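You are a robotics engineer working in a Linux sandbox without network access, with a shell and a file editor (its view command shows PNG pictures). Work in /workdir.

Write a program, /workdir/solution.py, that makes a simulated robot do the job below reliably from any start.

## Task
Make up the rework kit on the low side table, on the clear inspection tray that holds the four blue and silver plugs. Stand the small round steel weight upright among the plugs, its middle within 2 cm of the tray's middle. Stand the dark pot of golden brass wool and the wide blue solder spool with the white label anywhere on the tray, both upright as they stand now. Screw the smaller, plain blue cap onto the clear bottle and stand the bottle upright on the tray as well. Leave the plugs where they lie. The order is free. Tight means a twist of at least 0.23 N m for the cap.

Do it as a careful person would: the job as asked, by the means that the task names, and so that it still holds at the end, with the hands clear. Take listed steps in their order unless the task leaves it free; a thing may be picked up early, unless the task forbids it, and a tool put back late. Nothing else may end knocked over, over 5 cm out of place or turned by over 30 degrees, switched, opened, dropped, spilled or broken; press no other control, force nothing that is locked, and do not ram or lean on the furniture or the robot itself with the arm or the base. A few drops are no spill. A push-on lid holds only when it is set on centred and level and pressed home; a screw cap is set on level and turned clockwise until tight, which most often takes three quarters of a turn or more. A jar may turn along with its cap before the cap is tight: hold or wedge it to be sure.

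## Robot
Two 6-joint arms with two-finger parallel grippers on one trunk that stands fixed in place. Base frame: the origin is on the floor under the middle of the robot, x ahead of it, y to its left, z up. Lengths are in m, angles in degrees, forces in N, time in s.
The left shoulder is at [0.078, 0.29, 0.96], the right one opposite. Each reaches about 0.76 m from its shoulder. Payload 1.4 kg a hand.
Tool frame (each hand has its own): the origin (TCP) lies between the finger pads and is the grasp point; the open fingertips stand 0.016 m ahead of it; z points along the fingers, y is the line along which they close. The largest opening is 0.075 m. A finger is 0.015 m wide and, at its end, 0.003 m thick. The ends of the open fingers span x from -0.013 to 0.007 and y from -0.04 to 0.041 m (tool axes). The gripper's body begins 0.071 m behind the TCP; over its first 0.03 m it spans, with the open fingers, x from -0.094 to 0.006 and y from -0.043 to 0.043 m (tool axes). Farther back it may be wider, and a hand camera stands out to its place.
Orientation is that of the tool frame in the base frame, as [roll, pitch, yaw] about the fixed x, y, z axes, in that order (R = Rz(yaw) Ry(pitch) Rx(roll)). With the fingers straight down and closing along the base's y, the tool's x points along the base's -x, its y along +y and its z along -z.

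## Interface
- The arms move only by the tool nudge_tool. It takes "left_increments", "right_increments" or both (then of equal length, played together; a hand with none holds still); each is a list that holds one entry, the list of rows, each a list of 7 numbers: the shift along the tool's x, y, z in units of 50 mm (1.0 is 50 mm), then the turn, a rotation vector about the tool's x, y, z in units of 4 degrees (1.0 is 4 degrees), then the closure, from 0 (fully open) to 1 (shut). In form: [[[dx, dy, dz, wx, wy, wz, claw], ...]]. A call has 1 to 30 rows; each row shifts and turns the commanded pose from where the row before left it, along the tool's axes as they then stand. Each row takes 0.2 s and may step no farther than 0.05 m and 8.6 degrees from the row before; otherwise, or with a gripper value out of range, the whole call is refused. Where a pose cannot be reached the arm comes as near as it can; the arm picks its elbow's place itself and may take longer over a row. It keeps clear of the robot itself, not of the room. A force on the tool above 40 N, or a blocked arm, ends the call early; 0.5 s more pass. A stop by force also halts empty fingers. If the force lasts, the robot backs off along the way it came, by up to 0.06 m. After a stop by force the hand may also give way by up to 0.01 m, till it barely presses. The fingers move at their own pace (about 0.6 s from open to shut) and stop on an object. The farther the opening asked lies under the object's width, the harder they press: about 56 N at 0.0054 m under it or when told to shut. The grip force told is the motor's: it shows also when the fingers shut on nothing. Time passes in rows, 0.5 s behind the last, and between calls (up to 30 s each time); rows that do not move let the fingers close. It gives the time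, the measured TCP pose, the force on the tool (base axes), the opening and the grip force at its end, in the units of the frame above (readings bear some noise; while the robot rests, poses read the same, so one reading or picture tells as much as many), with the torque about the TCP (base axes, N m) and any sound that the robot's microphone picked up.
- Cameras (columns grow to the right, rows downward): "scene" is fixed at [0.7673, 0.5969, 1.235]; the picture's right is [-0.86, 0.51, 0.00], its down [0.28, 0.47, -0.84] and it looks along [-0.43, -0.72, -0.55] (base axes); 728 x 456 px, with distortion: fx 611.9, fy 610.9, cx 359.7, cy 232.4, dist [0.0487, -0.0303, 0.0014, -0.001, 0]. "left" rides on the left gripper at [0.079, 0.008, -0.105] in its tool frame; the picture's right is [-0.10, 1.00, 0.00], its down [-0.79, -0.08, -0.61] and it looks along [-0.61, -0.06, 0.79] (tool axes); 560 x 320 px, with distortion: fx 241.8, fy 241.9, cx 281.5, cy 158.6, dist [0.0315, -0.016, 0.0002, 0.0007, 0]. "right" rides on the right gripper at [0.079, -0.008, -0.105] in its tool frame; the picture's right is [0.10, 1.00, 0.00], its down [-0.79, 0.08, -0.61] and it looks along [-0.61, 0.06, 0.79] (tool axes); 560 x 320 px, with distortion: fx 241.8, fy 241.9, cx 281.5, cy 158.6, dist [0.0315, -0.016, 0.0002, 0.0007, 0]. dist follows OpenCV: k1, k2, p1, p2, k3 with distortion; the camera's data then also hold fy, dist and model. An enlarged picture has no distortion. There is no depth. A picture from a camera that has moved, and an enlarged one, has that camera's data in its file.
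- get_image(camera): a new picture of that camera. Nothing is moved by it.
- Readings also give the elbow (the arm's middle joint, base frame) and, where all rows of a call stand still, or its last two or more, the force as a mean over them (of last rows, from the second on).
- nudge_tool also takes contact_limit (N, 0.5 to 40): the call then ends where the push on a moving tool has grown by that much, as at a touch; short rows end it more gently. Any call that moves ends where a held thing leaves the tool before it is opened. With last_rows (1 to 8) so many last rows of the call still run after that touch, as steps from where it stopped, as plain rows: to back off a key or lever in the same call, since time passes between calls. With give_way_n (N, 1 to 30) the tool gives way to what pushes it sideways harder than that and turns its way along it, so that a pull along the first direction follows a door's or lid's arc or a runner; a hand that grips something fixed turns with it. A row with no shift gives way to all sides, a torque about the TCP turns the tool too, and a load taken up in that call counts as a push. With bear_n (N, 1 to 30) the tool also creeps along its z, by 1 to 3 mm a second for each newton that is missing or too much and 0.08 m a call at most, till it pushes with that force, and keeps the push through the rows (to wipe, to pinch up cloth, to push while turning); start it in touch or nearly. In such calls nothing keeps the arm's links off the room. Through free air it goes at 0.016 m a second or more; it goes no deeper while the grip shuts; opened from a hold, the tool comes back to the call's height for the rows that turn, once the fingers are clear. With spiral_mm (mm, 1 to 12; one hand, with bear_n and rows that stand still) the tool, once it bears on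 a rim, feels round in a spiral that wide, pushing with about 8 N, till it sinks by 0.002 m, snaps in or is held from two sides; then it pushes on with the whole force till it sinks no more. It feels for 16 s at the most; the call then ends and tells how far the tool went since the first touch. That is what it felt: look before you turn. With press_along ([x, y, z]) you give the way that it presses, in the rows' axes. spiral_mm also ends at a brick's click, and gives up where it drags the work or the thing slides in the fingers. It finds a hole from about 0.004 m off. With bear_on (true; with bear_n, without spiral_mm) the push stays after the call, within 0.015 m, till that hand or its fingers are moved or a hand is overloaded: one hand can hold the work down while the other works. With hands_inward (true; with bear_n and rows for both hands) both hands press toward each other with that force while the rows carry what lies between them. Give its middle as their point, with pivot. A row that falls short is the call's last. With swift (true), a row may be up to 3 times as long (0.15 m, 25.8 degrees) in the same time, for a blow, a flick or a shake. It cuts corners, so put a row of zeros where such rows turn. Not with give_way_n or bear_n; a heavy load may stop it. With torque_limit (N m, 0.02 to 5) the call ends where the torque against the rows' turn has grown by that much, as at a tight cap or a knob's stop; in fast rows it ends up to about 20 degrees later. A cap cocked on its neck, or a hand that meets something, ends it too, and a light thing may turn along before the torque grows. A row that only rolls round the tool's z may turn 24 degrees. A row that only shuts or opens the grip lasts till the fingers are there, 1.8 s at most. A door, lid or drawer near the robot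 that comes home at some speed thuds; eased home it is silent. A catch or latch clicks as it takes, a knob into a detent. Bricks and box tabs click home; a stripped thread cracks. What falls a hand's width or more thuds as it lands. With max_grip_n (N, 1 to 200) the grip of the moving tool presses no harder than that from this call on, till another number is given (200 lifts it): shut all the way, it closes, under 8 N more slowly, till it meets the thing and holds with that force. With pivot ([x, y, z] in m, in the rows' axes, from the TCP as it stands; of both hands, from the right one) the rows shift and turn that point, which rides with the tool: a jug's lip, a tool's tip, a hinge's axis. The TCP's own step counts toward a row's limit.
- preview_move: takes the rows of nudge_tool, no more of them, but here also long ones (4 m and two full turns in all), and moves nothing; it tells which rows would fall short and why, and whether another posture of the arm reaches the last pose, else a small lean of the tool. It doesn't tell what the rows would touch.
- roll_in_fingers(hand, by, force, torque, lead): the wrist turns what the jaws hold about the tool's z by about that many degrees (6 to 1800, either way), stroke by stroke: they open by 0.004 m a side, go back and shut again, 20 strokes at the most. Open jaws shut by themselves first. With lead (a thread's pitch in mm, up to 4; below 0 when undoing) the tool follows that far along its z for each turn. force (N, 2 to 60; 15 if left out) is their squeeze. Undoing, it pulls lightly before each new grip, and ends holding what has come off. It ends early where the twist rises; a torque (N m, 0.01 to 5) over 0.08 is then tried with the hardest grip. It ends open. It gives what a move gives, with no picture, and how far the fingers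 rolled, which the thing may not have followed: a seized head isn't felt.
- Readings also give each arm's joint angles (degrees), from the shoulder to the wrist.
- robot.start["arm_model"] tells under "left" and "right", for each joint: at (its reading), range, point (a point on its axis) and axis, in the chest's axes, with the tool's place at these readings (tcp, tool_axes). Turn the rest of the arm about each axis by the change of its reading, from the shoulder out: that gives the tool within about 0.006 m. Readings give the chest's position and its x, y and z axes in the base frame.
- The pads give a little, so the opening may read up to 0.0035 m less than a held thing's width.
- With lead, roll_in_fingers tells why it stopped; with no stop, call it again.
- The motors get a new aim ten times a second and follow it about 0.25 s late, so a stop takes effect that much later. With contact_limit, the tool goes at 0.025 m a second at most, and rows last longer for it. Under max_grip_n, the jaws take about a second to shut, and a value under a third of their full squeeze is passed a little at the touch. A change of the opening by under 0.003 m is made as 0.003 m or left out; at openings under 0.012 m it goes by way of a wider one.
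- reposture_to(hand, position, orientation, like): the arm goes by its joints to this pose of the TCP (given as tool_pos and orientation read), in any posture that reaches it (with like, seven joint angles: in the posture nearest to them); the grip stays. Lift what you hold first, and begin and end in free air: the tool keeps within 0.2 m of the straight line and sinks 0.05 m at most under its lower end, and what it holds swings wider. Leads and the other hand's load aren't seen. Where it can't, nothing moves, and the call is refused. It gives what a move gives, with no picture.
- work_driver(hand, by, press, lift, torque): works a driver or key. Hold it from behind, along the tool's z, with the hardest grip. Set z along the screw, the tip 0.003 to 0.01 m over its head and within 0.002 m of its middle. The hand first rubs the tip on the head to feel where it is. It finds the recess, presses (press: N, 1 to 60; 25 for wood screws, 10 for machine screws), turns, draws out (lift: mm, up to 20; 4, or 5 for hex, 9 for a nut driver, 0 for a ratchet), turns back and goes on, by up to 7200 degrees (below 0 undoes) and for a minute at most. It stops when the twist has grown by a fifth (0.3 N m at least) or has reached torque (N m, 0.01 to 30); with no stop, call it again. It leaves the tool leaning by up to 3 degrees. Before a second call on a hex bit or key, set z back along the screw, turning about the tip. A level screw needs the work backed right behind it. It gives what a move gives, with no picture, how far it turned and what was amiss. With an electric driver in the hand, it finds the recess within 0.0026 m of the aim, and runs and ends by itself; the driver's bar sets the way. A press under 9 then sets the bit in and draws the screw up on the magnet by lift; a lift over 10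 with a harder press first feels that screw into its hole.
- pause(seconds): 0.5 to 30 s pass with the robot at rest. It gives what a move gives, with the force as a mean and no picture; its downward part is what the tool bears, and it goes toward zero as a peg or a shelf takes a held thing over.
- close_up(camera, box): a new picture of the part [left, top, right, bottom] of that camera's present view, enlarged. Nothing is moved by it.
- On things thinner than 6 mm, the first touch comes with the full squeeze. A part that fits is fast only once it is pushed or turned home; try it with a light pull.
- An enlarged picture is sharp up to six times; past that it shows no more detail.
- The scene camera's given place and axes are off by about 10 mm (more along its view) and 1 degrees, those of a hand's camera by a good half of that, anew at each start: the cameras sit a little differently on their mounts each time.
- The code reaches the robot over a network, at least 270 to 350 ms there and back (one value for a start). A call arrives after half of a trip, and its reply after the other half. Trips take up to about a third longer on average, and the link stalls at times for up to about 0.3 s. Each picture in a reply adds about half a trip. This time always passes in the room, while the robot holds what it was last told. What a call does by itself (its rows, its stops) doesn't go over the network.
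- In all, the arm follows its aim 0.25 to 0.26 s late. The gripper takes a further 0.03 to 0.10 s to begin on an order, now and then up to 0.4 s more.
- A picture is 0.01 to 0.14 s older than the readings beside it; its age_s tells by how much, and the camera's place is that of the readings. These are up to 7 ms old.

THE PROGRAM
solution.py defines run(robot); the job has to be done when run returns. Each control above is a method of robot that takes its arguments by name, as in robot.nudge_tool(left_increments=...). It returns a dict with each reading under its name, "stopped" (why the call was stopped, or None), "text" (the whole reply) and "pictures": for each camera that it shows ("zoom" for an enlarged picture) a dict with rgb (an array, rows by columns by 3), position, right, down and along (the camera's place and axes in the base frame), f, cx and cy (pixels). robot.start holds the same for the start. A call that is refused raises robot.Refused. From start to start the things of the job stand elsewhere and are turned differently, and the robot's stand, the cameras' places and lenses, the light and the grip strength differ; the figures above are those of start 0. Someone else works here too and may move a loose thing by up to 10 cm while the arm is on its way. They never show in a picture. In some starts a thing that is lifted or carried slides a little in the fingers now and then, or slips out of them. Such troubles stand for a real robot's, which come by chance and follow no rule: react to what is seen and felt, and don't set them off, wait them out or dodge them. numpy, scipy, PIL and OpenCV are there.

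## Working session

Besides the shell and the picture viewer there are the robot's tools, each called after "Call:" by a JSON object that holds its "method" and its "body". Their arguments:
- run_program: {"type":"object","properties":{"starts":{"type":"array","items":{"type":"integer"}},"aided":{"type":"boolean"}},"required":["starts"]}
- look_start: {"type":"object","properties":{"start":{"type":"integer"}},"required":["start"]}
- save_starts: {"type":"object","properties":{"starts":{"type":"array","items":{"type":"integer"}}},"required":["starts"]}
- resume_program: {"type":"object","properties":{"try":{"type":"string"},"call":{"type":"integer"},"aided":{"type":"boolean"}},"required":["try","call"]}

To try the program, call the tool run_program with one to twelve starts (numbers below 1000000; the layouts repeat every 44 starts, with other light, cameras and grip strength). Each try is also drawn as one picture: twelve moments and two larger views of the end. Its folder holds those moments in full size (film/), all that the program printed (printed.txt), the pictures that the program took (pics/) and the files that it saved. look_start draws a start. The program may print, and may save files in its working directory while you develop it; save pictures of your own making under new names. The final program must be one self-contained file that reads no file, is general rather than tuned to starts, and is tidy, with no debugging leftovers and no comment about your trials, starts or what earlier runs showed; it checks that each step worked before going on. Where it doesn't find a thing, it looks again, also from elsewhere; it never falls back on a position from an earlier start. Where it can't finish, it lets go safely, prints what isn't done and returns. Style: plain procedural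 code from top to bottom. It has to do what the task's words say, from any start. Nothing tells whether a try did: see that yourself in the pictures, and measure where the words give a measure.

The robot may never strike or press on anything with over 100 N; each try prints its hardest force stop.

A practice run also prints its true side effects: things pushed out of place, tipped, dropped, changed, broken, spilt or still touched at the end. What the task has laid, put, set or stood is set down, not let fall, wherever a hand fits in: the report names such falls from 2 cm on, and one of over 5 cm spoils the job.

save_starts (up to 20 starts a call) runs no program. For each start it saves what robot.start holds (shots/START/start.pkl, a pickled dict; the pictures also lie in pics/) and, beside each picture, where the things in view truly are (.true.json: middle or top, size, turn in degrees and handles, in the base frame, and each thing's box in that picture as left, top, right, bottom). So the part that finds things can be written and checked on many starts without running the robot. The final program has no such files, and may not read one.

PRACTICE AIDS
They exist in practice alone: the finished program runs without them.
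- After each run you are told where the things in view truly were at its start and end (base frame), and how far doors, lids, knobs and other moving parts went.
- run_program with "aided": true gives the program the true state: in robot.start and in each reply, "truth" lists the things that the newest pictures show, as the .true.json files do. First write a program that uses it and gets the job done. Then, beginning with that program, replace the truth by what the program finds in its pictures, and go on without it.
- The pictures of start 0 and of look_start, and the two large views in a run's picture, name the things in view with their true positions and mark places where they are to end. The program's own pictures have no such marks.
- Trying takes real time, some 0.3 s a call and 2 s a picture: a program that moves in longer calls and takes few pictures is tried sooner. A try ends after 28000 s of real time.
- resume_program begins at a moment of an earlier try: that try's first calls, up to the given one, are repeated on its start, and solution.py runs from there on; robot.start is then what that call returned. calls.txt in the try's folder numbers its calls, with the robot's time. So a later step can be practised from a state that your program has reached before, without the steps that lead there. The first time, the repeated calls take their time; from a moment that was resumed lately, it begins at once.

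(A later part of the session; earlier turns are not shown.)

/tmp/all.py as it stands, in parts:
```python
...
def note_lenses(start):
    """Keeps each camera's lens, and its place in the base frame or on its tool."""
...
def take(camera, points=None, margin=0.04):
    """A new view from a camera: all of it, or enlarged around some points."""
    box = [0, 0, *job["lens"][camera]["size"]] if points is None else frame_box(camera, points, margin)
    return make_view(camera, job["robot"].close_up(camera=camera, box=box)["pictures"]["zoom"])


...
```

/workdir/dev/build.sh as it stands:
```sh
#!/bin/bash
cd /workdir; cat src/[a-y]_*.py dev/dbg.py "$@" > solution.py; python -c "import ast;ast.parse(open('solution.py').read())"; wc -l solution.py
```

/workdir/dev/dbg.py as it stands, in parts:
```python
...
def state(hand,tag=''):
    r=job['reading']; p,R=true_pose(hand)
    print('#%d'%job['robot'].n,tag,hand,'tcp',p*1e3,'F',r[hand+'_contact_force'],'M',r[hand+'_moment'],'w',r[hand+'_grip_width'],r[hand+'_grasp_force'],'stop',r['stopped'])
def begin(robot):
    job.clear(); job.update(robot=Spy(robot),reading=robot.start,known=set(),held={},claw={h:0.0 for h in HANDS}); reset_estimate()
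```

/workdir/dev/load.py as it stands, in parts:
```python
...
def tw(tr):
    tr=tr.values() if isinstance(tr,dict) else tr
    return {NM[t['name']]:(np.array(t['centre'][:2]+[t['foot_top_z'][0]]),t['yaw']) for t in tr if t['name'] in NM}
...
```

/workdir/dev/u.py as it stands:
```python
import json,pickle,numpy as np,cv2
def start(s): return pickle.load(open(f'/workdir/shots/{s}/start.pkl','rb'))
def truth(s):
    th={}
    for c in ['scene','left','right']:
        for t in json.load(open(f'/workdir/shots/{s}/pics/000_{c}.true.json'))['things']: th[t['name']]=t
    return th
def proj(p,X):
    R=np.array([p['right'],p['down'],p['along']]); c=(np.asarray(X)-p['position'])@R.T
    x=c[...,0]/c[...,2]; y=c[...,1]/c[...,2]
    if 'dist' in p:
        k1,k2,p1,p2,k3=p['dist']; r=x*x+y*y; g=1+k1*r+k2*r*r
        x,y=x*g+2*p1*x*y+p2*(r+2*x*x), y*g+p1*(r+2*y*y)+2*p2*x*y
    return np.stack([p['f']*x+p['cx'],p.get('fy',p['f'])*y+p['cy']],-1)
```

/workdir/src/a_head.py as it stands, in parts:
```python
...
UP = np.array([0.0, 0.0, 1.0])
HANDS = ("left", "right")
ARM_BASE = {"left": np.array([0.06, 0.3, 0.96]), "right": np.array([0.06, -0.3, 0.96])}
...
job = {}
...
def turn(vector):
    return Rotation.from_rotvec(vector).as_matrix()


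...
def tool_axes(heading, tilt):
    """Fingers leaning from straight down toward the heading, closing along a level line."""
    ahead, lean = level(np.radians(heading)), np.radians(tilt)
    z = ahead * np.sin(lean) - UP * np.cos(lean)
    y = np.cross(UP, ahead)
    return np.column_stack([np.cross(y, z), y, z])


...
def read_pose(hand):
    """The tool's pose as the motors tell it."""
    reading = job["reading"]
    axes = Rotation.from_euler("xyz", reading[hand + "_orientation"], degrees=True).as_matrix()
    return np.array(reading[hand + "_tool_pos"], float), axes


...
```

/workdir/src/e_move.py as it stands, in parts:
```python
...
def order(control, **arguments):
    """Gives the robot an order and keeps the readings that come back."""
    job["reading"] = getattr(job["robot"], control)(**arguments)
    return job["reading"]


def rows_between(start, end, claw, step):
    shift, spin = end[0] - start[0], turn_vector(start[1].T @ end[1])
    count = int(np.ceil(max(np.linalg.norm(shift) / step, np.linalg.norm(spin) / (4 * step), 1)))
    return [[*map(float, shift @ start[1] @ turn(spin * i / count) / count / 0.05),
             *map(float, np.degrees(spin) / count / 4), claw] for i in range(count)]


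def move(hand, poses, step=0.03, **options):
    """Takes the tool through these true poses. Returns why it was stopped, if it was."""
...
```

Call:
{"method": "run_program", "body": {"starts": [0], "aided": true}}

```text
start 0: the program ran to its end; ended at 224 s after 49 calls; force stops 0; side effects: none; picture: runs/008_start0/film.png
truly, at the start (base frame, m): test weight middle [0.358, 0.105, 0.682], turned -55.0 degrees; parts tray middle [0.61, 0.019, 0.668], turned 90.0 degrees; brass wool pot middle [0.44, 0.107, 0.678], turned -159.0 degrees; solder spool middle [0.45, -0.006, 0.68], turned 180.0 degrees; brine bottle middle [0.383, -0.112, 0.728], turned -158.0 degrees; cap middle [0.35, 0.019, 0.673], turned 90.0 degrees; inspection machine take-up spool middle [0.649, 0.03, 1.175], turned to 0.0 degrees (shut 0.0, open 360.0); data plug middle [0.555, 0.059, 0.674], turned 180.0 degrees; data plug middle [0.555, -0.021, 0.674], turned 180.0 degrees
truly, at the end (base frame, m): test weight middle [0.358, 0.105, 0.682], turned -55.0 degrees; parts tray middle [0.61, 0.019, 0.668], turned 90.0 degrees; brass wool pot middle [0.44, 0.107, 0.678], turned -159.0 degrees; solder spool middle [0.45, -0.006, 0.68], turned 180.0 degrees; brine bottle middle [0.395, -0.103, 0.728], turned 127.0 degrees; cap middle [0.395, -0.103, 0.793], turned -32.0 degrees; data plug middle [0.555, -0.021, 0.674], turned 180.0 degrees; data plug middle [0.555, 0.059, 0.674], turned 180.0 degrees; data plug middle [0.665, -0.021, 0.674], turned -180.0 degrees; data plug middle [0.665, 0.059, 0.674], turned 180.0 degrees; low side table middle [0.485, 0.024, 0.33], turned 90.0 degrees
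truly, parts that move: inspection machine take-up spool turns from 0 (shut) to 360 (open) degrees: 0 at the start, 0 to 0 on the way, 0 at the end
88]
chest position: [0.0002, 0.0001, 0.9599]
chest axes: [[1.0, 0.0, 0.0], [0.0, 1.0, 0.0], [0.0, 0.0, 1.0]]
fingers rolled: 103.0
strokes: 5
   true cap [0.39, -0.103, 0.793] yaw -29.0 tilt 0 age 0 {}
   true bottle [0.39, -0.103, 0.728] yaw 130.0 tilt 0 age 0 {}
#42 roll right tcp [ 392.4 -114.   754.2] F [-1.3, 0.1, 0.8] M [-0.05, -0.09, 0.06] w 0.0675 16.9 stop the arm has no room for the strokes
time: 170.1
left_tool_pos: [0.2981, 0.35, 0.9508]
left_orientation: [-179.7, -0.9, -158.7]
left_contact_force: [-0.2, -0.3, 0.5]
left_moment: [0.01, 0.0, 0.01]
left_grip_width: 0.075
left_grasp_force: 0.2
left_joint angles: [-13.5, 4.4, 0.0, 106.9, 69.6, 89.6, 7.8]
left_elbow: [0.099, 0.3091, 1.2231]
right_tool_pos: [0.3912, -0.1057, 0.7552]
right_orientation: [-177.1, -2.3, 85.3]
right_contact_force: [-1.3, 0.1, 0.8]
right_moment: [-0.05, -0.09, 0.06]
right_grip_width: 0.0675
right_grasp_force: 16.9
right_joint angles: [23.2, 38.3, 0.0, 108.9, 34.2, 86.7, 117.7]
right_elbow: [0.229, -0.2281, 1.1669]
chest position: [0.0002, 0.0001, 0.9599]
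chest axes: [[1.0, 0.0, 0.0], [0.0, 1.0, 0.0], [0.0, 0.0, 1.0]]
fingers rolled: 3.0
strokes: 3
stopped: the arm has no room for the strokes
   true cap [0.394, -0.103, 0.793] yaw -29.0 tilt 0 age 0 {}
   true bottle [0.394, -0.103, 0.728] yaw 130.0 tilt 0 age 0 {}
#44 roll right tcp [ 395.9 -112.   759.4] F [-2.9, -0.3, 2.1] M [-0.01, -0.12, -0.04] w 0.0673 16.2 stop the arm has no room for the strokes
time: 220.0
left_tool_pos: [0.2981, 0.35, 0.9507]
left_orientation: [-179.7, -0.9, -158.7]
left_contact_force: [-0.3, 0.3, 0.4]
left_moment: [0.05, -0.03, 0.01]
left_grip_width: 0.075
left_grasp_force: 0.1
left_joint angles: [-13.5, 4.4, 0.0, 106.9, 69.6, 89.6, 7.8]
left_elbow: [0.099, 0.3091, 1.2231]
right_tool_pos: [0.3946, -0.1036, 0.7604]
right_orientation: [-178.2, -2.3, 85.8]
right_contact_force: [-2.9, -0.3, 2.1]
right_moment: [-0.01, -0.12, -0.04]
right_grip_width: 0.0673
right_grasp_force: 16.2
right_joint angles: [23.4, 37.6, 0.0, 108.7, 34.3, 87.1, 117.6]
right_elbow: [0.226, -0.228, 1.1691]
chest position: [0.0002, 0.0001, 0.9599]
chest axes: [[1.0, 0.0, 0.0], [0.0, 1.0, 0.0], [0.0, 0.0, 1.0]]
fingers rolled: 3.0
strokes: 3
stopped: the arm has no room for the strokes
   true cap [0.398, -0.102, 0.793] yaw -31.0 tilt 0 age 0 {}
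   true bottle [0.398, -0.102, 0.728] yaw 128.0 tilt 0 age 0 {}
   true cap [0.395, -0.103, 0.793] yaw -32.0 tilt 0 age 0 {}
   true bottle [0.395, -0.103, 0.728] yaw 127.0 tilt 0 age 0 {}
```

```bash
cd /workdir; grep -v -E '^(left_|right_|chest|time)' runs/008_start0/printed.txt | cut -c1-220 | head -80
```

```text
scene ['cap', 'spool', 'pot', 'weight', 'bottle', 'tray']
left ['cap', 'spool', 'pot', 'weight', 'bottle', 'tray']
right ['cap', 'spool', 'pot', 'weight', 'bottle', 'tray']
every row is in reach
#2  right tcp [350.5  17.2 862.9] F [-6.7, -6.8, -0.6] M [0.01, 0.01, -0.04] w 0.075 0.1 stop None
  seen ['cap', 'spool', 'pot', 'weight', 'tray']
#4  right tcp [352.6  20.8 763.7] F [-3.5, -3.2, 1.9] M [-0.06, 0.03, -0.08] w 0.075 0.1 stop None
  seen ['cap', 'spool', 'pot', 'weight', 'tray']
#6  right tcp [349.6  19.5 710. ] F [-0.3, -0.8, 2.6] M [-0.04, 0.09, 0.01] w 0.075 0.1 stop None
  seen ['cap', 'spool', 'pot', 'weight']
   gap [ 0.3 -0.4 -0.5] 0.37
  seen ['cap', 'spool', 'pot', 'weight']
   gap [3.7 2.2 1.7] 0.98
   gap [-0.5 -0.1  1.6] 0.24
   gap [ 0.1 -0.9  1.5] 0.14
   gap [ 0.3 -0.   1.7] 0.13
   gap [1.6 1.6 2.7] 0.51
   gap [1.4 1.4 2.7] 0.36
   gap [1.3 2.4 2.1] 0.52
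  seen ['cap', 'spool']
0.0456
right joints allow a turn about the tool's z of: [120.0, -120.0]
   true cap [0.349, 0.02, 0.673] yaw 90.0 tilt 0 age 0 {}
#20 lift right tcp [349.8  16.9 848.1] F [0.4, -0.4, -2.0] M [0.05, -0.05, 0.01] w 0.0456 21.3 stop None
   true cap [0.347, 0.017, 0.838] yaw 90.0 tilt 0 age 0 {}
  seen ['pot', 'weight']
   gap [ -0.1  -3.2 -18.3] 0.5
   gap [ 0.4 -1.6 -3.9] 0.56
   gap [-0.9 -0.6 -2.7] 0.74
   gap [ 1.1  0.9 -1.3] 0.24
   gap [ 0.2 -0.1  0.4] 0.13
  seen ['pot', 'weight', 'bottle', 'tray']
   true cap [0.381, -0.109, 0.825] yaw 72.0 tilt 0 age 0 {}
   true bottle [0.383, -0.112, 0.728] yaw -158.0 tilt 0 age 0 {}
off [ 1.7 -3.  23.3]
   gap [  2.  -3. -10.] 0.3
   gap [-1.7 -2.3 -2.8] 0.52
   gap [0.2 1.8 1.8] 0.24
   gap [0.7 1.5 1.7] 0.42
   gap [0.9 1.3 1.5] 0.35
   gap [-0.8 -0.5  0.1] 0.17
   gap [-0.7 -0.3  0.1] 0.11
   true cap [0.383, -0.111, 0.815] yaw 72.0 tilt 0 age 0 {}
   true bottle [0.383, -0.112, 0.728] yaw -158.0 tilt 0 age 0 {}
#35 over right tcp [ 385.4 -114.7  825.2] F [-0.2, 0.2, -0.4] M [0.0, 0.02, -0.05] w 0.0456 21.3 stop None
#36 touch right tcp [ 385.3 -115.1  819.5] F [-1.4, -1.4, 0.0] M [-0.03, -0.02, -0.04] w 0.0456 21.1 stop stopped in row 5 (right hand): the force on the tool changed by as much as was asked; the commanded pose now lies 
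right joints allow a turn about the tool's z of: [120.0, -120.0]
stopped in row 5 (right hand): the force on the tool changed by as much as was asked; the commanded pose now lies on the row's line, as far along as the tool got
   true cap [0.383, -0.111, 0.81] yaw 72.0 tilt 0 age 0 {}
   true bottle [0.383, -0.112, 0.728] yaw -158.0 tilt 0 age 0 {}
#38 bear right tcp [ 386.1 -114.1  818.4] F [1.8, 1.2, 6.0] M [-0.05, 0.19, 0.01] w 0.0456 21.1 stop None
   true cap [0.384, -0.111, 0.809] yaw 72.0 tilt 0 age 0 {}
   true bottle [0.383, -0.112, 0.728] yaw -158.0 tilt 0 age 0 {}
#40 roll right tcp [ 389.6 -111.   777.5] F [-1.0, -0.5, 1.6] M [0.04, 0.02, 0.0] w 0.075 0.1 stop None
fingers rolled: 103.0
strokes: 5
   true cap [0.39, -0.103, 0.793] yaw -29.0 tilt 0 age 0 {}
   true bottle [0.39, -0.103, 0.728] yaw 130.0 tilt 0 age 0 {}
#42 roll right tcp [ 392.4 -114.   754.2] F [-1.3, 0.1, 0.8] M [-0.05, -0.09, 0.06] w 0.0675 16.9 stop the arm has no room for the strokes
fingers rolled: 3.0
strokes: 3
stopped: the arm has no room for the strokes
   true cap [0.394, -0.103, 0.793] yaw -29.0 tilt 0 age 0 {}
   true bottle [0.394, -0.103, 0.728] yaw 130.0 tilt 0 age 0 {}
#44 roll right tcp [ 395.9 -112.   759.4] F [-2.9, -0.3, 2.1] M [-0.01, -0.12, -0.04] w 0.0673 16.2 stop the arm has no room for the strokes
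fingers rolled: 3.0
strokes: 3
stopped: the arm has no room for the strokes
   true cap [0.398, -0.102, 0.793] yaw -31.0 tilt 0 age 0 {}
   true bottle [0.398, -0.102, 0.728] yaw 128.0 tilt 0 age 0 {}
   true cap [0.395, -0.103, 0.793] yaw -32.0 tilt 0 age 0 {}
   true bottle [0.395, -0.103, 0.728] yaw 127.0 tilt 0 age 0 {}
```

View /workdir/runs/008_start0/film.png

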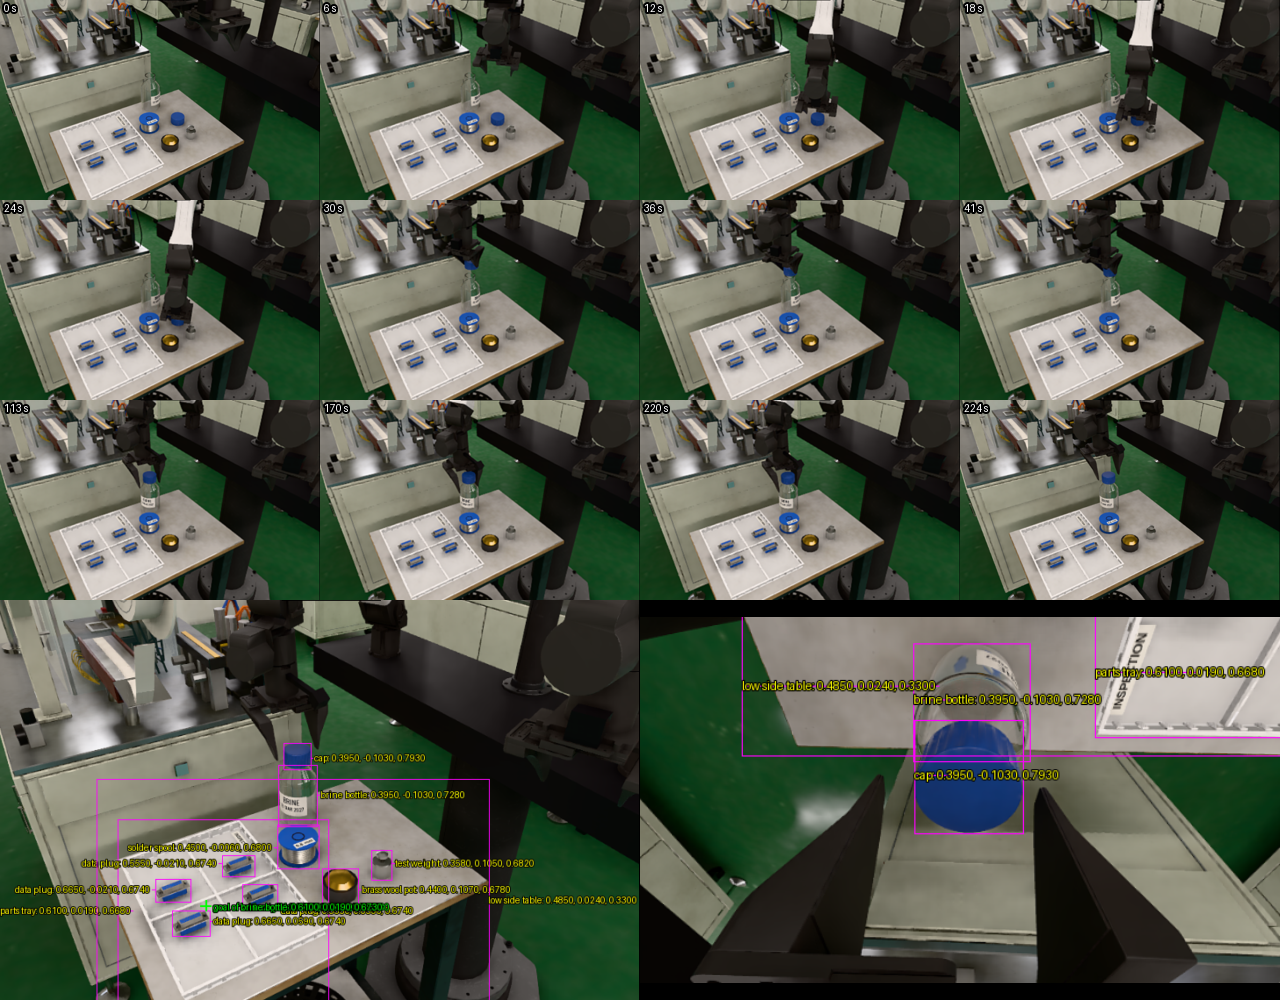

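```bash
cd /workdir; sed -n 33,42p runs/008_start0/calls.txt | cut -c1-200; sed -n '/#40 roll/,/strokes/p' runs/008_start0/printed.txt | cut -c1-200 | grep -v left_
cat > dev/x2.py <<'EOF'
def shot():
    job['robot'].close_up(camera='scene',box=[280,120,420,260]); c,b=TRUTH['cap'],TRUTH['bottle']
    r=job['reading']
    print(' cap',c['centre'],c['yaw'],c['tilt'],'bot',b['centre'],b['yaw'],b['tilt'],'| tcp',r['right_tool_pos'],r['right_orientation'],'F',r['right_contact_force'],'M',r['right_moment'][2],r['stopped'],r.get('sound'))
def run(robot):
    begin(robot); print([k for k in robot.start])
    for k in range(10):
        order('nudge_tool',right_increments=[[[0,0,0,0,0,1.25,1]]*2+[[0]*6+[1]]],bear_n=6); shot()
EOF
dev/build.sh dev/x2.py
```

```text
33 39.0 s nudge_tool
34 40.0 s nudge_tool
35 41.1 s nudge_tool
36 41.4 s close_up
37 43.4 s nudge_tool
38 43.8 s close_up
39 45.7 s nudge_tool
40 46.1 s close_up
41 113.1 s roll_in_fingers
42 113.6 s close_up
#40 roll right tcp [ 389.6 -111.   777.5] F [-1.0, -0.5, 1.6] M [0.04, 0.02, 0.0] w 0.075 0.1 stop None
time: 113.1
right_tool_pos: [0.3882, -0.1027, 0.7783]
right_orientation: [-178.4, -2.3, 86.3]
right_contact_force: [-1.0, -0.5, 1.6]
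right_mean force: [-0.99, -0.01, 1.21]
right_moment: [0.04, 0.02, 0.0]
right_grip_width: 0.075
right_grasp_force: 0.1
right_joint angles: [24.0, 34.0, 0.0, 109.8, 36.5, 87.3, 117.6]
right_elbow: [0.213, -0.2321, 1.1788]
chest position: [0.0002, 0.0001, 0.9599]
chest axes: [[1.0, 0.0, 0.0], [0.0, 1.0, 0.0], [0.0, 0.0, 1.0]]
fingers rolled: 103.0
strokes: 5
833 solution.py
```

Call:
{"method": "resume_program", "body": {"try": "008_start0", "call": 38, "aided": true}}

```text
start 0: the program ran to its end; ended at 64 s after 20 calls; force stops 0; side effects: brine bottle/cap is still touched; picture: runs/009_start0/film.png
truly, at the start (base frame, m): test weight middle [0.358, 0.105, 0.682], turned -55.0 degrees; parts tray middle [0.61, 0.019, 0.668], turned 90.0 degrees; brass wool pot middle [0.44, 0.107, 0.678], turned -159.0 degrees; solder spool middle [0.45, -0.006, 0.68], turned 180.0 degrees; brine bottle middle [0.383, -0.112, 0.728], turned -158.0 degrees; cap middle [0.35, 0.019, 0.673], turned 90.0 degrees; inspection machine take-up spool middle [0.649, 0.03, 1.175], turned to 0.0 degrees (shut 0.0, open 360.0); data plug middle [0.555, 0.059, 0.674], turned 180.0 degrees; data plug middle [0.555, -0.021, 0.674], turned 180.0 degrees
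truly, at the end (base frame, m): test weight middle [0.358, 0.105, 0.682], turned -55.0 degrees; parts tray middle [0.61, 0.019, 0.668], turned 90.0 degrees; brass wool pot middle [0.44, 0.107, 0.678], turned -159.0 degrees; solder spool middle [0.45, -0.006, 0.68], turned 180.0 degrees; brine bottle middle [0.385, -0.105, 0.728], turned -173.0 degrees; cap middle [0.385, -0.105, 0.793], turned -27.0 degrees; data plug middle [0.555, -0.021, 0.674], turned 180.0 degrees; data plug middle [0.555, 0.059, 0.674], turned 180.0 degrees; data plug middle [0.665, -0.021, 0.674], turned -180.0 degrees; data plug middle [0.665, 0.059, 0.674], turned 180.0 degrees; low side table middle [0.485, 0.024, 0.33], turned 90.0 degrees
truly, parts that move: inspection machine take-up spool turns from 0 (shut) to 360 (open) degrees: 0 at the start, 0 to 0 on the way, 0 at the end
['stopped', 'text', 'time', 'left_tool_pos', 'left_orientation', 'left_contact_force', 'left_moment', 'left_grip_width', 'left_grasp_force', 'left_joint angles', 'left_elbow', 'right_tool_pos', 'right_orientation', 'right_contact_force', 'right_moment', 'right_grip_width', 'right_grasp_force', 'right_joint angles', 'right_elbow', 'chest position', 'chest axes', '3.49 times; it has an f, cx and cy of its own', 'truth', 'pictures', 'arm_model']
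 cap [0.383, -0.11, 0.809] 63.0 0 bot [0.383, -0.112, 0.728] -158.0 0 | tcp [0.385, -0.1061, 0.818] [178.4, 1.2, -157.6] F [5.3, 3.4, 4.4] M 0.08 None None
 cap [0.382, -0.111, 0.798] 53.0 0 bot [0.383, -0.112, 0.728] -158.0 0 | tcp [0.384, -0.1081, 0.8074] [178.7, 0.4, -167.8] F [-0.7, -1.1, 0.2] M 0.05 None None
 cap [0.383, -0.109, 0.794] 43.0 0 bot [0.383, -0.109, 0.728] -160.0 0 | tcp [0.3849, -0.1064, 0.8027] [178.6, 0.4, -177.6] F [-2.2, -1.2, 1.8] M 0.12 None None
 cap [0.382, -0.107, 0.793] 34.0 0 bot [0.382, -0.107, 0.728] -167.0 0 | tcp [0.3845, -0.1051, 0.8024] [178.3, -0.2, 172.6] F [3.8, 2.2, 7.1] M 0.09 None None
 cap [0.383, -0.107, 0.793] 24.0 0 bot [0.383, -0.107, 0.728] -169.0 0 | tcp [0.3846, -0.1054, 0.8023] [178.3, -0.6, 162.8] F [4.0, 2.0, 8.4] M 0.09 None None
 cap [0.383, -0.107, 0.793] 14.0 0 bot [0.383, -0.106, 0.728] -169.0 0 | tcp [0.3841, -0.1056, 0.8023] [178.4, -0.9, 152.6] F [3.4, 1.1, 10.1] M 0.09 None None
 cap [0.383, -0.107, 0.793] 4.0 0 bot [0.383, -0.106, 0.728] -169.0 0 | tcp [0.3839, -0.1058, 0.8024] [178.6, -1.2, 142.7] F [2.6, 0.9, 9.1] M 0.06 None None
 cap [0.383, -0.106, 0.793] -6.0 0 bot [0.383, -0.106, 0.728] -169.0 0 | tcp [0.3835, -0.1057, 0.8024] [178.8, -1.6, 132.9] F [2.8, 0.2, 9.5] M 0.08 None None
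 cap [0.383, -0.106, 0.793] -16.0 0 bot [0.383, -0.106, 0.728] -169.0 0 | tcp [0.3824, -0.1052, 0.8025] [179.1, -2.1, 122.9] F [2.1, 0.9, 10.6] M 0.07 None None
 cap [0.385, -0.105, 0.793] -27.0 0 bot [0.385, -0.105, 0.728] -173.0 0 | tcp [0.3835, -0.1038, 0.8026] [179.3, -2.6, 112.5] F [0.5, -1.0, 8.8] M 0.16 None None
```

```bash
cd /workdir; cat > dev/x2.py <<'EOF'
def shot(tag=''):
    job['robot'].close_up(camera='scene',box=[280,120,420,260]); c,b=TRUTH['cap'],TRUTH['bottle']
    r=job['reading']
    print(tag,'cap',c['centre'],c['yaw'],c['tilt'],'bot',b['centre'][:2],b['yaw'],b['tilt'],'| tcp',r['right_tool_pos'],r['right_joint angles'][-1],'F',r['right_contact_force'],'M',r['right_moment'][2],r['stopped'])
def run(robot):
    begin(robot)
    order('nudge_tool',right_increments=[[[0]*6+[1]]*3],bear_n=10,spiral_mm=4); shot('spiral'); print(job['reading']['text'][-400:])
    for s in range(5):
        for k in range(3):
            order('nudge_tool',right_increments=[[[0,0,0,0,0,1.25,1]]*6],bear_n=25,max_grip_n=45); shot()
        order('nudge_tool',right_increments=[[[0]*6+[1]]*2],bear_n=2); shot('ease')
        order('nudge_tool',right_increments=[[[0]*6+[.1]]*2])
        order('nudge_tool',right_increments=[[[0,0,0,0,0,-3.75,.1]]*6]); shot('back')
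        order('nudge_tool',right_increments=[[[0]*6+[1]]*2]); shot('shut')
EOF
dev/build.sh dev/x2.py
```

```text
839 solution.py
```

Call:
{"method": "resume_program", "body": {"try": "008_start0", "call": 38, "aided": true}}

```text
start 0: the program ran to its end; ended at 136 s after 67 calls; force stops 0; side effects: brine bottle tipped; side table is still touched; picture: runs/010_start0/film.png
truly, at the start (base frame, m): test weight middle [0.358, 0.105, 0.682], turned -55.0 degrees; parts tray middle [0.61, 0.019, 0.668], turned 90.0 degrees; brass wool pot middle [0.44, 0.107, 0.678], turned -159.0 degrees; solder spool middle [0.45, -0.006, 0.68], turned 180.0 degrees; brine bottle middle [0.383, -0.112, 0.728], turned -158.0 degrees; cap middle [0.35, 0.019, 0.673], turned 90.0 degrees; inspection machine take-up spool middle [0.649, 0.03, 1.175], turned to 0.0 degrees (shut 0.0, open 360.0); data plug middle [0.555, 0.059, 0.674], turned 180.0 degrees; data plug middle [0.555, -0.021, 0.674], turned 180.0 degrees
truly, at the end (base frame, m): test weight middle [0.358, 0.105, 0.682], turned -55.0 degrees; parts tray middle [0.61, 0.019, 0.668], turned 90.0 degrees; brass wool pot middle [0.44, 0.107, 0.678], turned -159.0 degrees; solder spool middle [0.452, 0.021, 0.68], turned -180.0 degrees; data plug middle [0.555, -0.021, 0.674], turned -180.0 degrees; data plug middle [0.555, 0.059, 0.674], turned -180.0 degrees; data plug middle [0.665, -0.021, 0.674], turned -180.0 degrees; data plug middle [0.665, 0.059, 0.674], turned -180.0 degrees; low side table middle [0.485, 0.024, 0.33], turned 90.0 degrees
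truly, parts that move: inspection machine take-up spool turns from 0 (shut) to 360 (open) degrees: 0 at the start, 0 to 0 on the way, 0 at the end
| tcp [0.386, -0.0953, 0.6858] 0.5 F [-1.9, 1.0, 13.0] M -0.11 None
 cap [0.353, -0.117, 0.795] 35.0 8 bot [0.352, -0.125] -180.0 8 | tcp [0.3925, -0.0898, 0.6848] 25.4 F [-0.5, -0.9, 21.4] M 0.2 None
 cap [0.353, -0.117, 0.795] 35.0 8 bot [0.591, -0.301] -67.0 92 | tcp [0.4016, -0.07, 0.6747] 53.3 F [0.6, -0.9, 22.5] M 0.08 None
 cap [0.353, -0.117, 0.795] 35.0 8 bot [0.652, -0.457] -24.0 90 | tcp [0.4045, -0.0677, 0.6755] 81.0 F [-2.1, -2.4, 27.1] M 0.04 None
ease cap [0.353, -0.117, 0.795] 35.0 8 bot [0.638, -0.451] -24.0 90 | tcp [0.4038, -0.0679, 0.6766] 81.3 F [0.8, 0.2, 18.6] M 0.06 None
back cap [0.353, -0.117, 0.795] 35.0 8 bot [0.638, -0.451] -24.0 90 | tcp [0.3911, -0.0528, 0.6797] 2.5 F [-2.3, 6.1, 18.0] M -0.13 None
shut cap [0.353, -0.117, 0.795] 35.0 8 bot [0.638, -0.451] -24.0 90 | tcp [0.4056, -0.0783, 0.6744] -0.2 F [-1.7, 1.4, 18.9] M -0.04 None
 cap [0.353, -0.117, 0.795] 35.0 8 bot [0.638, -0.451] -24.0 90 | tcp [0.4075, -0.0815, 0.6739] 25.5 F [-2.7, -1.9, 24.6] M 0.13 None
 cap [0.353, -0.117, 0.795] 35.0 8 bot [0.638, -0.451] -24.0 90 | tcp [0.4079, -0.0792, 0.6744] 52.6 F [-0.7, -2.0, 26.0] M 0.08 None
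 cap [0.353, -0.117, 0.795] 35.0 8 bot [0.638, -0.451] -24.0 90 | tcp [0.4106, -0.0765, 0.6752] 81.2 F [-1.7, -4.1, 27.9] M 0.11 None
ease cap [0.353, -0.117, 0.795] 35.0 8 bot [0.638, -0.451] -24.0 90 | tcp [0.4105, -0.0768, 0.6765] 81.5 F [2.0, -1.2, 17.2] M 0.12 None
back cap [0.353, -0.117, 0.795] 35.0 8 bot [0.638, -0.451] -24.0 90 | tcp [0.3966, -0.0548, 0.6787] 2.1 F [-7.2, 2.6, 19.3] M -0.1 None
shut cap [0.353, -0.117, 0.795] 35.0 8 bot [0.638, -0.451] -24.0 90 | tcp [0.4116, -0.0795, 0.6746] -0.3 F [-2.0, 0.1, 18.8] M 0.0 None
 cap [0.353, -0.117, 0.795] 35.0 8 bot [0.638, -0.451] -24.0 90 | tcp [0.4125, -0.0812, 0.6739] 25.6 F [-1.6, -2.2, 23.9] M 0.14 None
 cap [0.353, -0.117, 0.795] 35.0 8 bot [0.638, -0.451] -24.0 90 | tcp [0.413, -0.0822, 0.6738] 52.6 F [-3.0, -4.1, 27.7] M 0.05 None
 cap [0.353, -0.117, 0.795] 35.0 8 bot [0.638, -0.451] -24.0 90 | tcp [0.4157, -0.0797, 0.675] 81.2 F [-2.0, -3.7, 28.6] M 0.02 None
ease cap [0.353, -0.117, 0.795] 35.0 8 bot [0.638, -0.451] -24.0 90 | tcp [0.4156, -0.0798, 0.6762] 81.5 F [1.0, -1.9, 19.1] M 0.07 None
back cap [0.353, -0.117, 0.795] 35.0 8 bot [0.638, -0.451] -24.0 90 | tcp [0.4019, -0.0559, 0.6788] 1.4 F [-4.3, 3.7, 17.6] M -0.14 None
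shut cap [0.353, -0.117, 0.795] 35.0 8 bot [0.638, -0.451] -24.0 90 | tcp [0.4159, -0.0795, 0.6745] -0.4 F [-1.0, 1.3, 16.8] M -0.03 None
```

```bash
cd /workdir; head -22 runs/010_start0/printed.txt | cut -c1-230
```

```text
spiral cap [0.384, -0.111, 0.799] 74.0 11 bot [0.383, -0.112] -158.0 0 | tcp [0.3873, -0.106, 0.8075] -1.6 F [0.2, 0.5, 0.4] M -0.03 stopped in row 3 (right hand): it sank and bears again, or is held from two sides; the commanded 
right_elbow: [0.225, -0.204, 1.161]
right joints allow a turn about the tool's z of: [120.0, -120.0]
the right tool went since the first touch: [0.0017, 0.0008, -0.0108]
chest position: [0.0002, 0.0001, 0.9599]
chest axes: [[1.0, 0.0, 0.0], [0.0, 1.0, 0.0], [0.0, 0.0, 1.0]]
stopped in row 3 (right hand): it sank and bears again, or is held from two sides; the commanded pose is now the measured one
 cap [0.386, -0.1, 0.797] 46.0 10 bot [0.385, -0.1] 174.0 0 | tcp [0.39, -0.0992, 0.8045] 24.5 F [-4.3, -0.4, 13.8] M 0.11 None
 cap [0.397, -0.088, 0.796] 15.0 9 bot [0.396, -0.087] 144.0 0 | tcp [0.399, -0.0899, 0.8029] 52.4 F [-0.4, 0.7, 22.8] M 0.13 None
 cap [0.41, -0.078, 0.796] -15.0 9 bot [0.411, -0.077] 115.0 0 | tcp [0.4087, -0.0806, 0.8025] 81.1 F [-0.3, -0.8, 23.3] M 0.12 None
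ease cap [0.41, -0.078, 0.796] -15.0 8 bot [0.411, -0.077] 115.0 0 | tcp [0.4085, -0.0806, 0.8033] 81.2 F [2.7, 0.6, 15.6] M 0.14 None
back cap [0.343, -0.093, 0.793] 0.0 0 bot [0.343, -0.093] 130.0 0 | tcp [0.3929, -0.1032, 0.7649] -1.2 F [0.1, -0.6, 1.4] M -0.09 None
shut cap [0.343, -0.094, 0.793] 0.0 0 bot [0.343, -0.094] 130.0 0 | tcp [0.39, -0.1042, 0.7639] -1.3 F [-1.3, -1.6, 1.4] M -0.03 None
 cap [0.343, -0.094, 0.793] 0.0 0 bot [0.343, -0.094] 130.0 0 | tcp [0.3909, -0.1006, 0.7301] 25.4 F [0.4, -0.1, 2.5] M 0.05 None
 cap [0.343, -0.094, 0.793] 0.0 0 bot [0.343, -0.094] 130.0 0 | tcp [0.3917, -0.0993, 0.6941] 52.9 F [-1.0, -0.4, 1.9] M 0.05 None
 cap [0.37, -0.065, 0.796] -27.0 15 bot [0.354, -0.071] 104.0 15 | tcp [0.4175, -0.0765, 0.686] 82.7 F [-0.8, -0.7, 13.5] M 0.11 None
ease cap [0.37, -0.065, 0.796] -27.0 15 bot [0.354, -0.071] 104.0 15 | tcp [0.417, -0.0764, 0.6862] 82.9 F [3.2, 1.3, 9.9] M 0.05 None
back cap [0.359, -0.136, 0.793] 63.0 0 bot [0.358, -0.136] -168.0 0 | tcp [0.386, -0.0943, 0.6858] 0.6 F [-2.7, 1.6, 13.8] M -0.17 None
shut cap [0.358, -0.136, 0.793] 63.0 0 bot [0.358, -0.136] -168.0 0 | tcp [0.386, -0.0953, 0.6858] 0.5 F [-1.9, 1.0, 13.0] M -0.11 None
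 cap [0.353, -0.117, 0.795] 35.0 8 bot [0.352, -0.125] -180.0 8 | tcp [0.3925, -0.0898, 0.6848] 25.4 F [-0.5, -0.9, 21.4] M 0.2 None
 cap [0.353, -0.117, 0.795] 35.0 8 bot [0.591, -0.301] -67.0 92 | tcp [0.4016, -0.07, 0.6747] 53.3 F [0.6, -0.9, 22.5] M 0.08 None
 cap [0.353, -0.117, 0.795] 35.0 8 bot [0.652, -0.457] -24.0 90 | tcp [0.4045, -0.0677, 0.6755] 81.0 F [-2.1, -2.4, 27.1] M 0.04 None
```

```bash
cd /workdir/dev; cat > t3.py <<'EOF'
from load import *
for s in range(44):
    tr=truth(s); T=tw(tr); p,yaw=T['tray']; R=turn(UP*np.radians(yaw))
    m=np.mean([T[n][0] for n in T if n!='tray'],0)
    if ((m-p)@R)[1]<0: R=R@turn(UP*np.pi); yaw+=180
    f=lambda q:'%4.0f,%4.0f'%tuple(((q-p)@R)[:2]*1e3)
    reel=[t for k,t in tr.items() if 'take-up' in k]
    d=lambda q:'%.2f/%.2f'%tuple(np.linalg.norm((q-ARM_BASE[h])[:2]) for h in HANDS)
    print('%2d'%s,'%4.0f'%(yaw%360),*[n[0]+f(T[n][0]) for n in('cap','bottle','spool','pot','weight')],'reel',f(np.array(reel[0]['pivot'])) if reel else '   -,   -','cap',d(T['cap'][0]),'bot',d(T['bottle'][0]), 'T' if any('table' in k for k in tr) else '')
EOF
python t3.py
cat > x3.py <<'EOF'
def run(robot):
    begin(robot); note_lenses(robot.start); h='right'
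    move('left',[(np.array([.3,.35,.95]),tool_axes(20,0))])
    for y,z in((-.13,.96),(-.05,1.0),(-.22,.94)):
        R=tool_axes(20,80)
        move(h,[(np.array([.5,y,z]),R)]); state(h,'before')
        for x in(.62,.68,.74):
            move(h,[(np.array([x,y,z]),R)],0.01,contact_limit=12); state(h,'x%.2f'%x)
        take('scene'); 
        move(h,[(np.array([.5,y,z]),R)])
    R=tool_axes(0,0)
    for x,y,z in((.3,-.3,.8),(.2,-.3,.8),(.15,-.3,.8)):
        pass
    for t in(60,75,90):
      for y in(-.3,-.15,0,.1):
        out=[]
        for x in np.arange(.26,.5,.03):
            q=np.array([x,y,.73]); S=tool_axes(np.degrees(np.arctan2(y+.3,x-.06)),t)
            rows=rows_between(read_pose(h),(q,S),0,0.04)
            tx=robot.preview_move(right_increments=[rows])['text']
            last=('row %d'%len(rows)) in tx or ('to %d'%len(rows)) in tx
            out.append('%.2f:%s'%(x,'ok' if 'every row' in tx else 'X'))
            if x<.27 and y==-.3: print(tx[:400])
        print(t,y,*out)
EOF
./build.sh dev/x3.py
```

```text
 0   90 c  -0, 260 b-131, 227 s -25, 160 p  88, 170 w  86, 252 reel   11, -25 cap 0.40/0.43 bot 0.52/0.37 
 1   90 c  -0, 260 b-138, 249 s  -5, 170 p 101, 165 w  95, 291 reel    -,   - cap 0.46/0.42 bot 0.57/0.36 
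 2   90 c  -0, 260 b-128, 196 s -11, 170 p 128, 205 w 119, 296 reel    -,   - cap 0.47/0.43 bot 0.61/0.42 
 3  173 c -37, 292 b-157, 322 s-114, 201 p  42, 184 w 110, 314 reel  121, -92 cap 0.60/0.53 bot 0.72/0.62 
 4   90 c  -0, 260 b-140, 282 s  56, 166 p 146, 191 w 133, 270 reel    -,   - cap 0.49/0.49 bot 0.58/0.40 
 5  192 c  71, 286 b -67, 313 s  31, 201 p 172, 268 w 210, 135 reel  139,  75 cap 0.73/0.53 bot 0.83/0.67 
 6  135 c  -0, 260 b-139, 305 s -25, 160 p  70, 190 w 141, 266 reel  110, 132 cap 0.60/0.42 bot 0.74/0.46 
 7  129 c -77, 296 b-208, 191 s-105, 170 p  64, 208 w  74, 298 reel   51, 131 cap 0.60/0.46 bot 0.75/0.61 
 8  100 c  64, 272 b -59, 260 s  22, 178 p 146, 257 w 201, 149 reel   64, -17 cap 0.40/0.44 bot 0.51/0.39 
 9   85 c -55, 307 b-190, 341 s -71, 206 p  13, 179 w 105, 220 reel    -,   - cap 0.49/0.38 bot 0.57/0.28 
10   84 c -40, 311 b-116, 319 s -40, 228 p  85, 305 w  62, 227 reel   56,  34 cap 0.44/0.39 bot 0.49/0.33 
11  180 c  -0, 260 b-134, 254 s -25, 160 p  55, 186 w 159, 306 reel  110,-136 cap 0.59/0.46 bot 0.69/0.59 
12  196 c  95, 278 b   3, 313 s  44, 189 p 212, 164 w 228, 258 reel   89,-144 cap 0.60/0.52 bot 0.68/0.61 
13  135 c   1, 260 b-117, 233 s  -5, 172 p  81, 273 w  96, 181 reel  110,  72 cap 0.60/0.45 bot 0.72/0.53 
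14   90 c  -0, 260 b-122, 268 s -25, 160 p  82, 207 w 167, 266 reel    -,   - cap 0.44/0.40 bot 0.54/0.33 
15   90 c  -0, 260 b -84, 267 s -25, 160 p  75, 253 w 147, 220 reel    -,   - cap 0.54/0.39 bot 0.60/0.35 
16   90 c  -0, 260 b-137, 159 s   9, 159 p  96, 246 w 105, 178 reel  110,  80 cap 0.51/0.41 bot 0.68/0.45 
17   90 c  -0, 260 b-145, 263 s -65, 166 p  50, 170 w 119, 226 reel    -,   - cap 0.44/0.47 bot 0.54/0.38 
18  180 c  -0, 260 b-127, 239 s -25, 160 p  75, 311 w 137, 214 reel    -,   - cap 0.62/0.51 bot 0.71/0.63 
19   90 c  -0, 260 b-139, 275 s -77, 157 p  77, 227 w 161, 146 reel    -,   - cap 0.50/0.47 bot 0.59/0.39 
20  124 c -72, 296 b-183, 330 s -46, 212 p  64, 283 w  78, 190 reel    -,   - cap 0.66/0.44 bot 0.77/0.46 
21   87 c  14, 282 b-116, 166 s -66, 300 p  -1, 195 w 179, 247 reel    -,   - cap 0.47/0.42 bot 0.64/0.46 
22   92 c  19, 261 b-105, 231 s  -9, 162 p 129, 167 w 165, 286 reel  -20, -22 cap 0.41/0.42 bot 0.53/0.37 
23  135 c   1, 260 b-117, 264 s -24, 160 p  67, 156 w 141, 194 reel    -,   - cap 0.55/0.46 bot 0.67/0.50 
24  135 c  -0, 260 b-112, 269 s -25, 161 p  52, 163 w 110, 298 reel  248, -25 cap 0.59/0.40 bot 0.70/0.45 
25   84 c -11, 281 b-133, 191 s -26, 179 p  65, 226 w 141, 264 reel    -,   - cap 0.41/0.44 bot 0.56/0.42 
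26   90 c  -0, 260 b-127, 270 s -25, 160 p 163, 254 w 124, 172 reel   12, -25 cap 0.40/0.43 bot 0.50/0.34 
27   81 c -19, 288 b-135, 169 s -26, 190 p  54, 223 w 152, 257 reel    -,   - cap 0.42/0.45 bot 0.58/0.45 
28  140 c -17, 289 b-149, 241 s -51, 191 p  25, 194 w 141, 194 reel    -,   - cap 0.57/0.44 bot 0.70/0.55 
29   90 c  -0, 260 b-110, 170 s -25, 160 p  84, 259 w 100, 168 reel    -,   - cap 0.44/0.40 bot 0.59/0.42 
30   90 c  -0, 260 b-137, 205 s -25, 160 p 140, 161 w 107, 262 reel    -,   - cap 0.54/0.38 bot 0.68/0.40 
31   80 c -62, 276 b-179, 176 s -69, 174 p  15, 271 w  94, 282 reel    -,   - cap 0.46/0.42 bot 0.62/0.43 
32   90 c  -0, 260 b-128, 240 s -33, 166 p  53, 193 w 131, 215 reel    -,   - cap 0.58/0.36 bot 0.70/0.36 
33   90 c  -0, 260 b-129, 306 s -25, 160 p  72, 164 w  67, 233 reel    -,   - cap 0.48/0.44 bot 0.55/0.33 
34   90 c  -0, 260 b-103, 312 s -28, 170 p 124, 243 w 172, 174 reel  -47, -25 cap 0.47/0.44 bot 0.51/0.34 
35  180 c  -0, 260 b-121, 199 s -25, 160 p 126, 185 w  73, 279 reel  110,-124 cap 0.58/0.47 bot 0.64/0.60 
36   90 c  -0, 260 b-136, 171 s -25, 160 p 114, 284 w  68, 173 reel  -50, -25 cap 0.38/0.55 bot 0.53/0.52 
37   91 c  40, 314 b -78, 326 s -25, 226 p 191, 205 w  70, 144 reel    -,   - cap 0.41/0.44 bot 0.49/0.35 
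38   90 c  -0, 260 b-132, 176 s  -8, 179 p 105, 161 w 163, 234 reel  205, -25 cap 0.51/0.41 bot 0.66/0.43 
39   90 c  -0, 260 b-149, 177 s -63, 159 p  71, 162 w 161, 215 reel  110,  52 cap 0.49/0.46 bot 0.66/0.47 
40   90 c  -0, 260 b-111, 210 s -25, 160 p  53, 159 w 157, 204 reel   50, -25 cap 0.40/0.44 bot 0.51/0.40 
41   90 c  -0, 260 b-142, 225 s  28, 158 p  95, 263 w 136, 148 reel  110,  73 cap 0.51/0.40 bot 0.64/0.38 
42  102 c  69, 284 b -50, 339 s -18, 215 p 164, 285 w 216, 176 reel   -1,   7 cap 0.42/0.41 bot 0.51/0.31 
43   90 c  -0, 260 b-125, 235 s -27, 172 p 157, 233 w  86, 253 reel    -,   - cap 0.41/0.44 bot 0.52/0.38 
849 solution.py
```

Call:
{"method": "run_program", "body": {"starts": [0], "aided": true}}

```text
start 0: the program ran to its end; ended at 80 s after 115 calls; force stops 0; side effects: none; picture: runs/011_start0/film.png
truly, at the start (base frame, m): test weight middle [0.358, 0.105, 0.682], turned -55.0 degrees; parts tray middle [0.61, 0.019, 0.668], turned 90.0 degrees; brass wool pot middle [0.44, 0.107, 0.678], turned -159.0 degrees; solder spool middle [0.45, -0.006, 0.68], turned 180.0 degrees; brine bottle middle [0.383, -0.112, 0.728], turned -158.0 degrees; cap middle [0.35, 0.019, 0.673], turned 90.0 degrees; inspection machine take-up spool middle [0.649, 0.03, 1.175], turned to 0.0 degrees (shut 0.0, open 360.0); data plug middle [0.555, 0.059, 0.674], turned 180.0 degrees; data plug middle [0.555, -0.021, 0.674], turned 180.0 degrees
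truly, at the end (base frame, m): test weight middle [0.358, 0.105, 0.682], turned -55.0 degrees; parts tray middle [0.61, 0.019, 0.668], turned 90.0 degrees; brass wool pot middle [0.44, 0.107, 0.678], turned -159.0 degrees; solder spool middle [0.45, -0.006, 0.68], turned 180.0 degrees; brine bottle middle [0.383, -0.112, 0.728], turned -158.0 degrees; data plug middle [0.555, -0.021, 0.674], turned 180.0 degrees; data plug middle [0.665, -0.021, 0.674], turned -180.0 degrees; inspection machine take-up spool middle [0.649, 0.03, 1.175], turned to 0.0 degrees (shut 0.0, open 360.0); cap middle [0.35, 0.019, 0.673], turned 90.0 degrees; data plug middle [0.555, 0.059, 0.674], turned 180.0 degrees; data plug middle [0.665, 0.059, 0.674], turned 180.0 degrees
truly, parts that move: inspection machine take-up spool turns from 0 (shut) to 360 (open) degrees: 0 at the start, 0 to 0 on the way, 0 at the end
4] M [0.12, -0.03, -0.02] w 0.075 0.0 stop None
#10 x0.68 right tcp [ 642.5  -45.6 1002.4] F [2.3, 1.5, 0.7] M [0.01, 0.11, 0.03] w 0.075 0.1 stop stopped in row 5 (right hand): the force on the tool changed by as much as was asked; the commanded pose now lies on the row's line, as far along as the tool got
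#11 x0.74 right tcp [ 642.5  -46.  1001.8] F [1.9, 0.8, 0.7] M [-0.02, 0.12, 0.02] w 0.075 0.0 stop stopped in row 2 (right hand): the force on the tool changed by as much as was asked; the commanded pose now lies on the row's line, as far along as the tool got
#14 before right tcp [ 500.1 -217.8  947.1] F [1.4, -0.2, -0.4] M [0.01, -0.01, -0.02] w 0.075 0.0 stop None
#15 x0.62 right tcp [ 616.8 -219.4  939.5] F [-4.0, 0.2, 1.4] M [0.02, -0.06, -0.05] w 0.075 0.0 stop None
#16 x0.68 right tcp [ 680.4 -219.5  940.1] F [-7.5, -0.4, 0.6] M [0.04, -0.07, -0.03] w 0.075 0.2 stop None
#17 x0.74 right tcp [ 705.7 -217.4  913.7] F [4.6, -0.4, -0.5] M [0.04, 0.11, 0.02] w 0.075 0.1 stop stopped in row 5 (right hand): the force on the tool changed by as much as was asked; the commanded pose now lies on the row's line, as far along as the tool got
right hand would fall short: row 5, 6, 7, 8, 9 (row 5: joint 3, 4 at its end (1 is at the shoulder); short by 0.006 m and 0.0 degrees; no clear posture reaches the last pose from here)
60 -0.3 0.26:X 0.29:X 0.32:X 0.35:X 0.38:X 0.41:ok 0.44:ok 0.47:ok
60 -0.15 0.26:X 0.29:X 0.32:X 0.35:X 0.38:ok 0.41:ok 0.44:ok 0.47:ok
60 0 0.26:X 0.29:X 0.32:X 0.35:ok 0.38:ok 0.41:ok 0.44:ok 0.47:ok
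60 0.1 0.26:X 0.29:X 0.32:ok 0.35:ok 0.38:ok 0.41:ok 0.44:ok 0.47:ok
right hand would fall short: row 4, 5, 6, 7, 8, 9 (row 4: joint 4 at its end (1 is at the shoulder); short by 0.031 m and 2.0 degrees; no clear posture reaches the last pose from here)
75 -0.3 0.26:X 0.29:X 0.32:X 0.35:X 0.38:X 0.41:X 0.44:X 0.47:X
75 -0.15 0.26:X 0.29:X 0.32:X 0.35:X 0.38:X 0.41:X 0.44:X 0.47:X
75 0 0.26:X 0.29:X 0.32:X 0.35:X 0.38:X 0.41:X 0.44:ok 0.47:ok
75 0.1 0.26:X 0.29:X 0.32:X 0.35:ok 0.38:ok 0.41:ok 0.44:ok 0.47:ok
right hand would fall short: row 3, 4, 5, 6, 7, 8, 9 (row 3: joint 4 at its end (1 is at the shoulder); short by 0.026 m and 2.0 degrees; no clear posture reaches the last pose from here)
90 -0.3 0.26:X 0.29:X 0.32:X 0.35:X 0.38:X 0.41:X 0.44:X 0.47:X
90 -0.15 0.26:X 0.29:X 0.32:X 0.35:X 0.38:X 0.41:X 0.44:X 0.47:X
90 0 0.26:X 0.29:X 0.32:X 0.35:X 0.38:X 0.41:X 0.44:X 0.47:X
90 0.1 0.26:X 0.29:X 0.32:X 0.35:X 0.38:X 0.41:X 0.44:X 0.47:X
```

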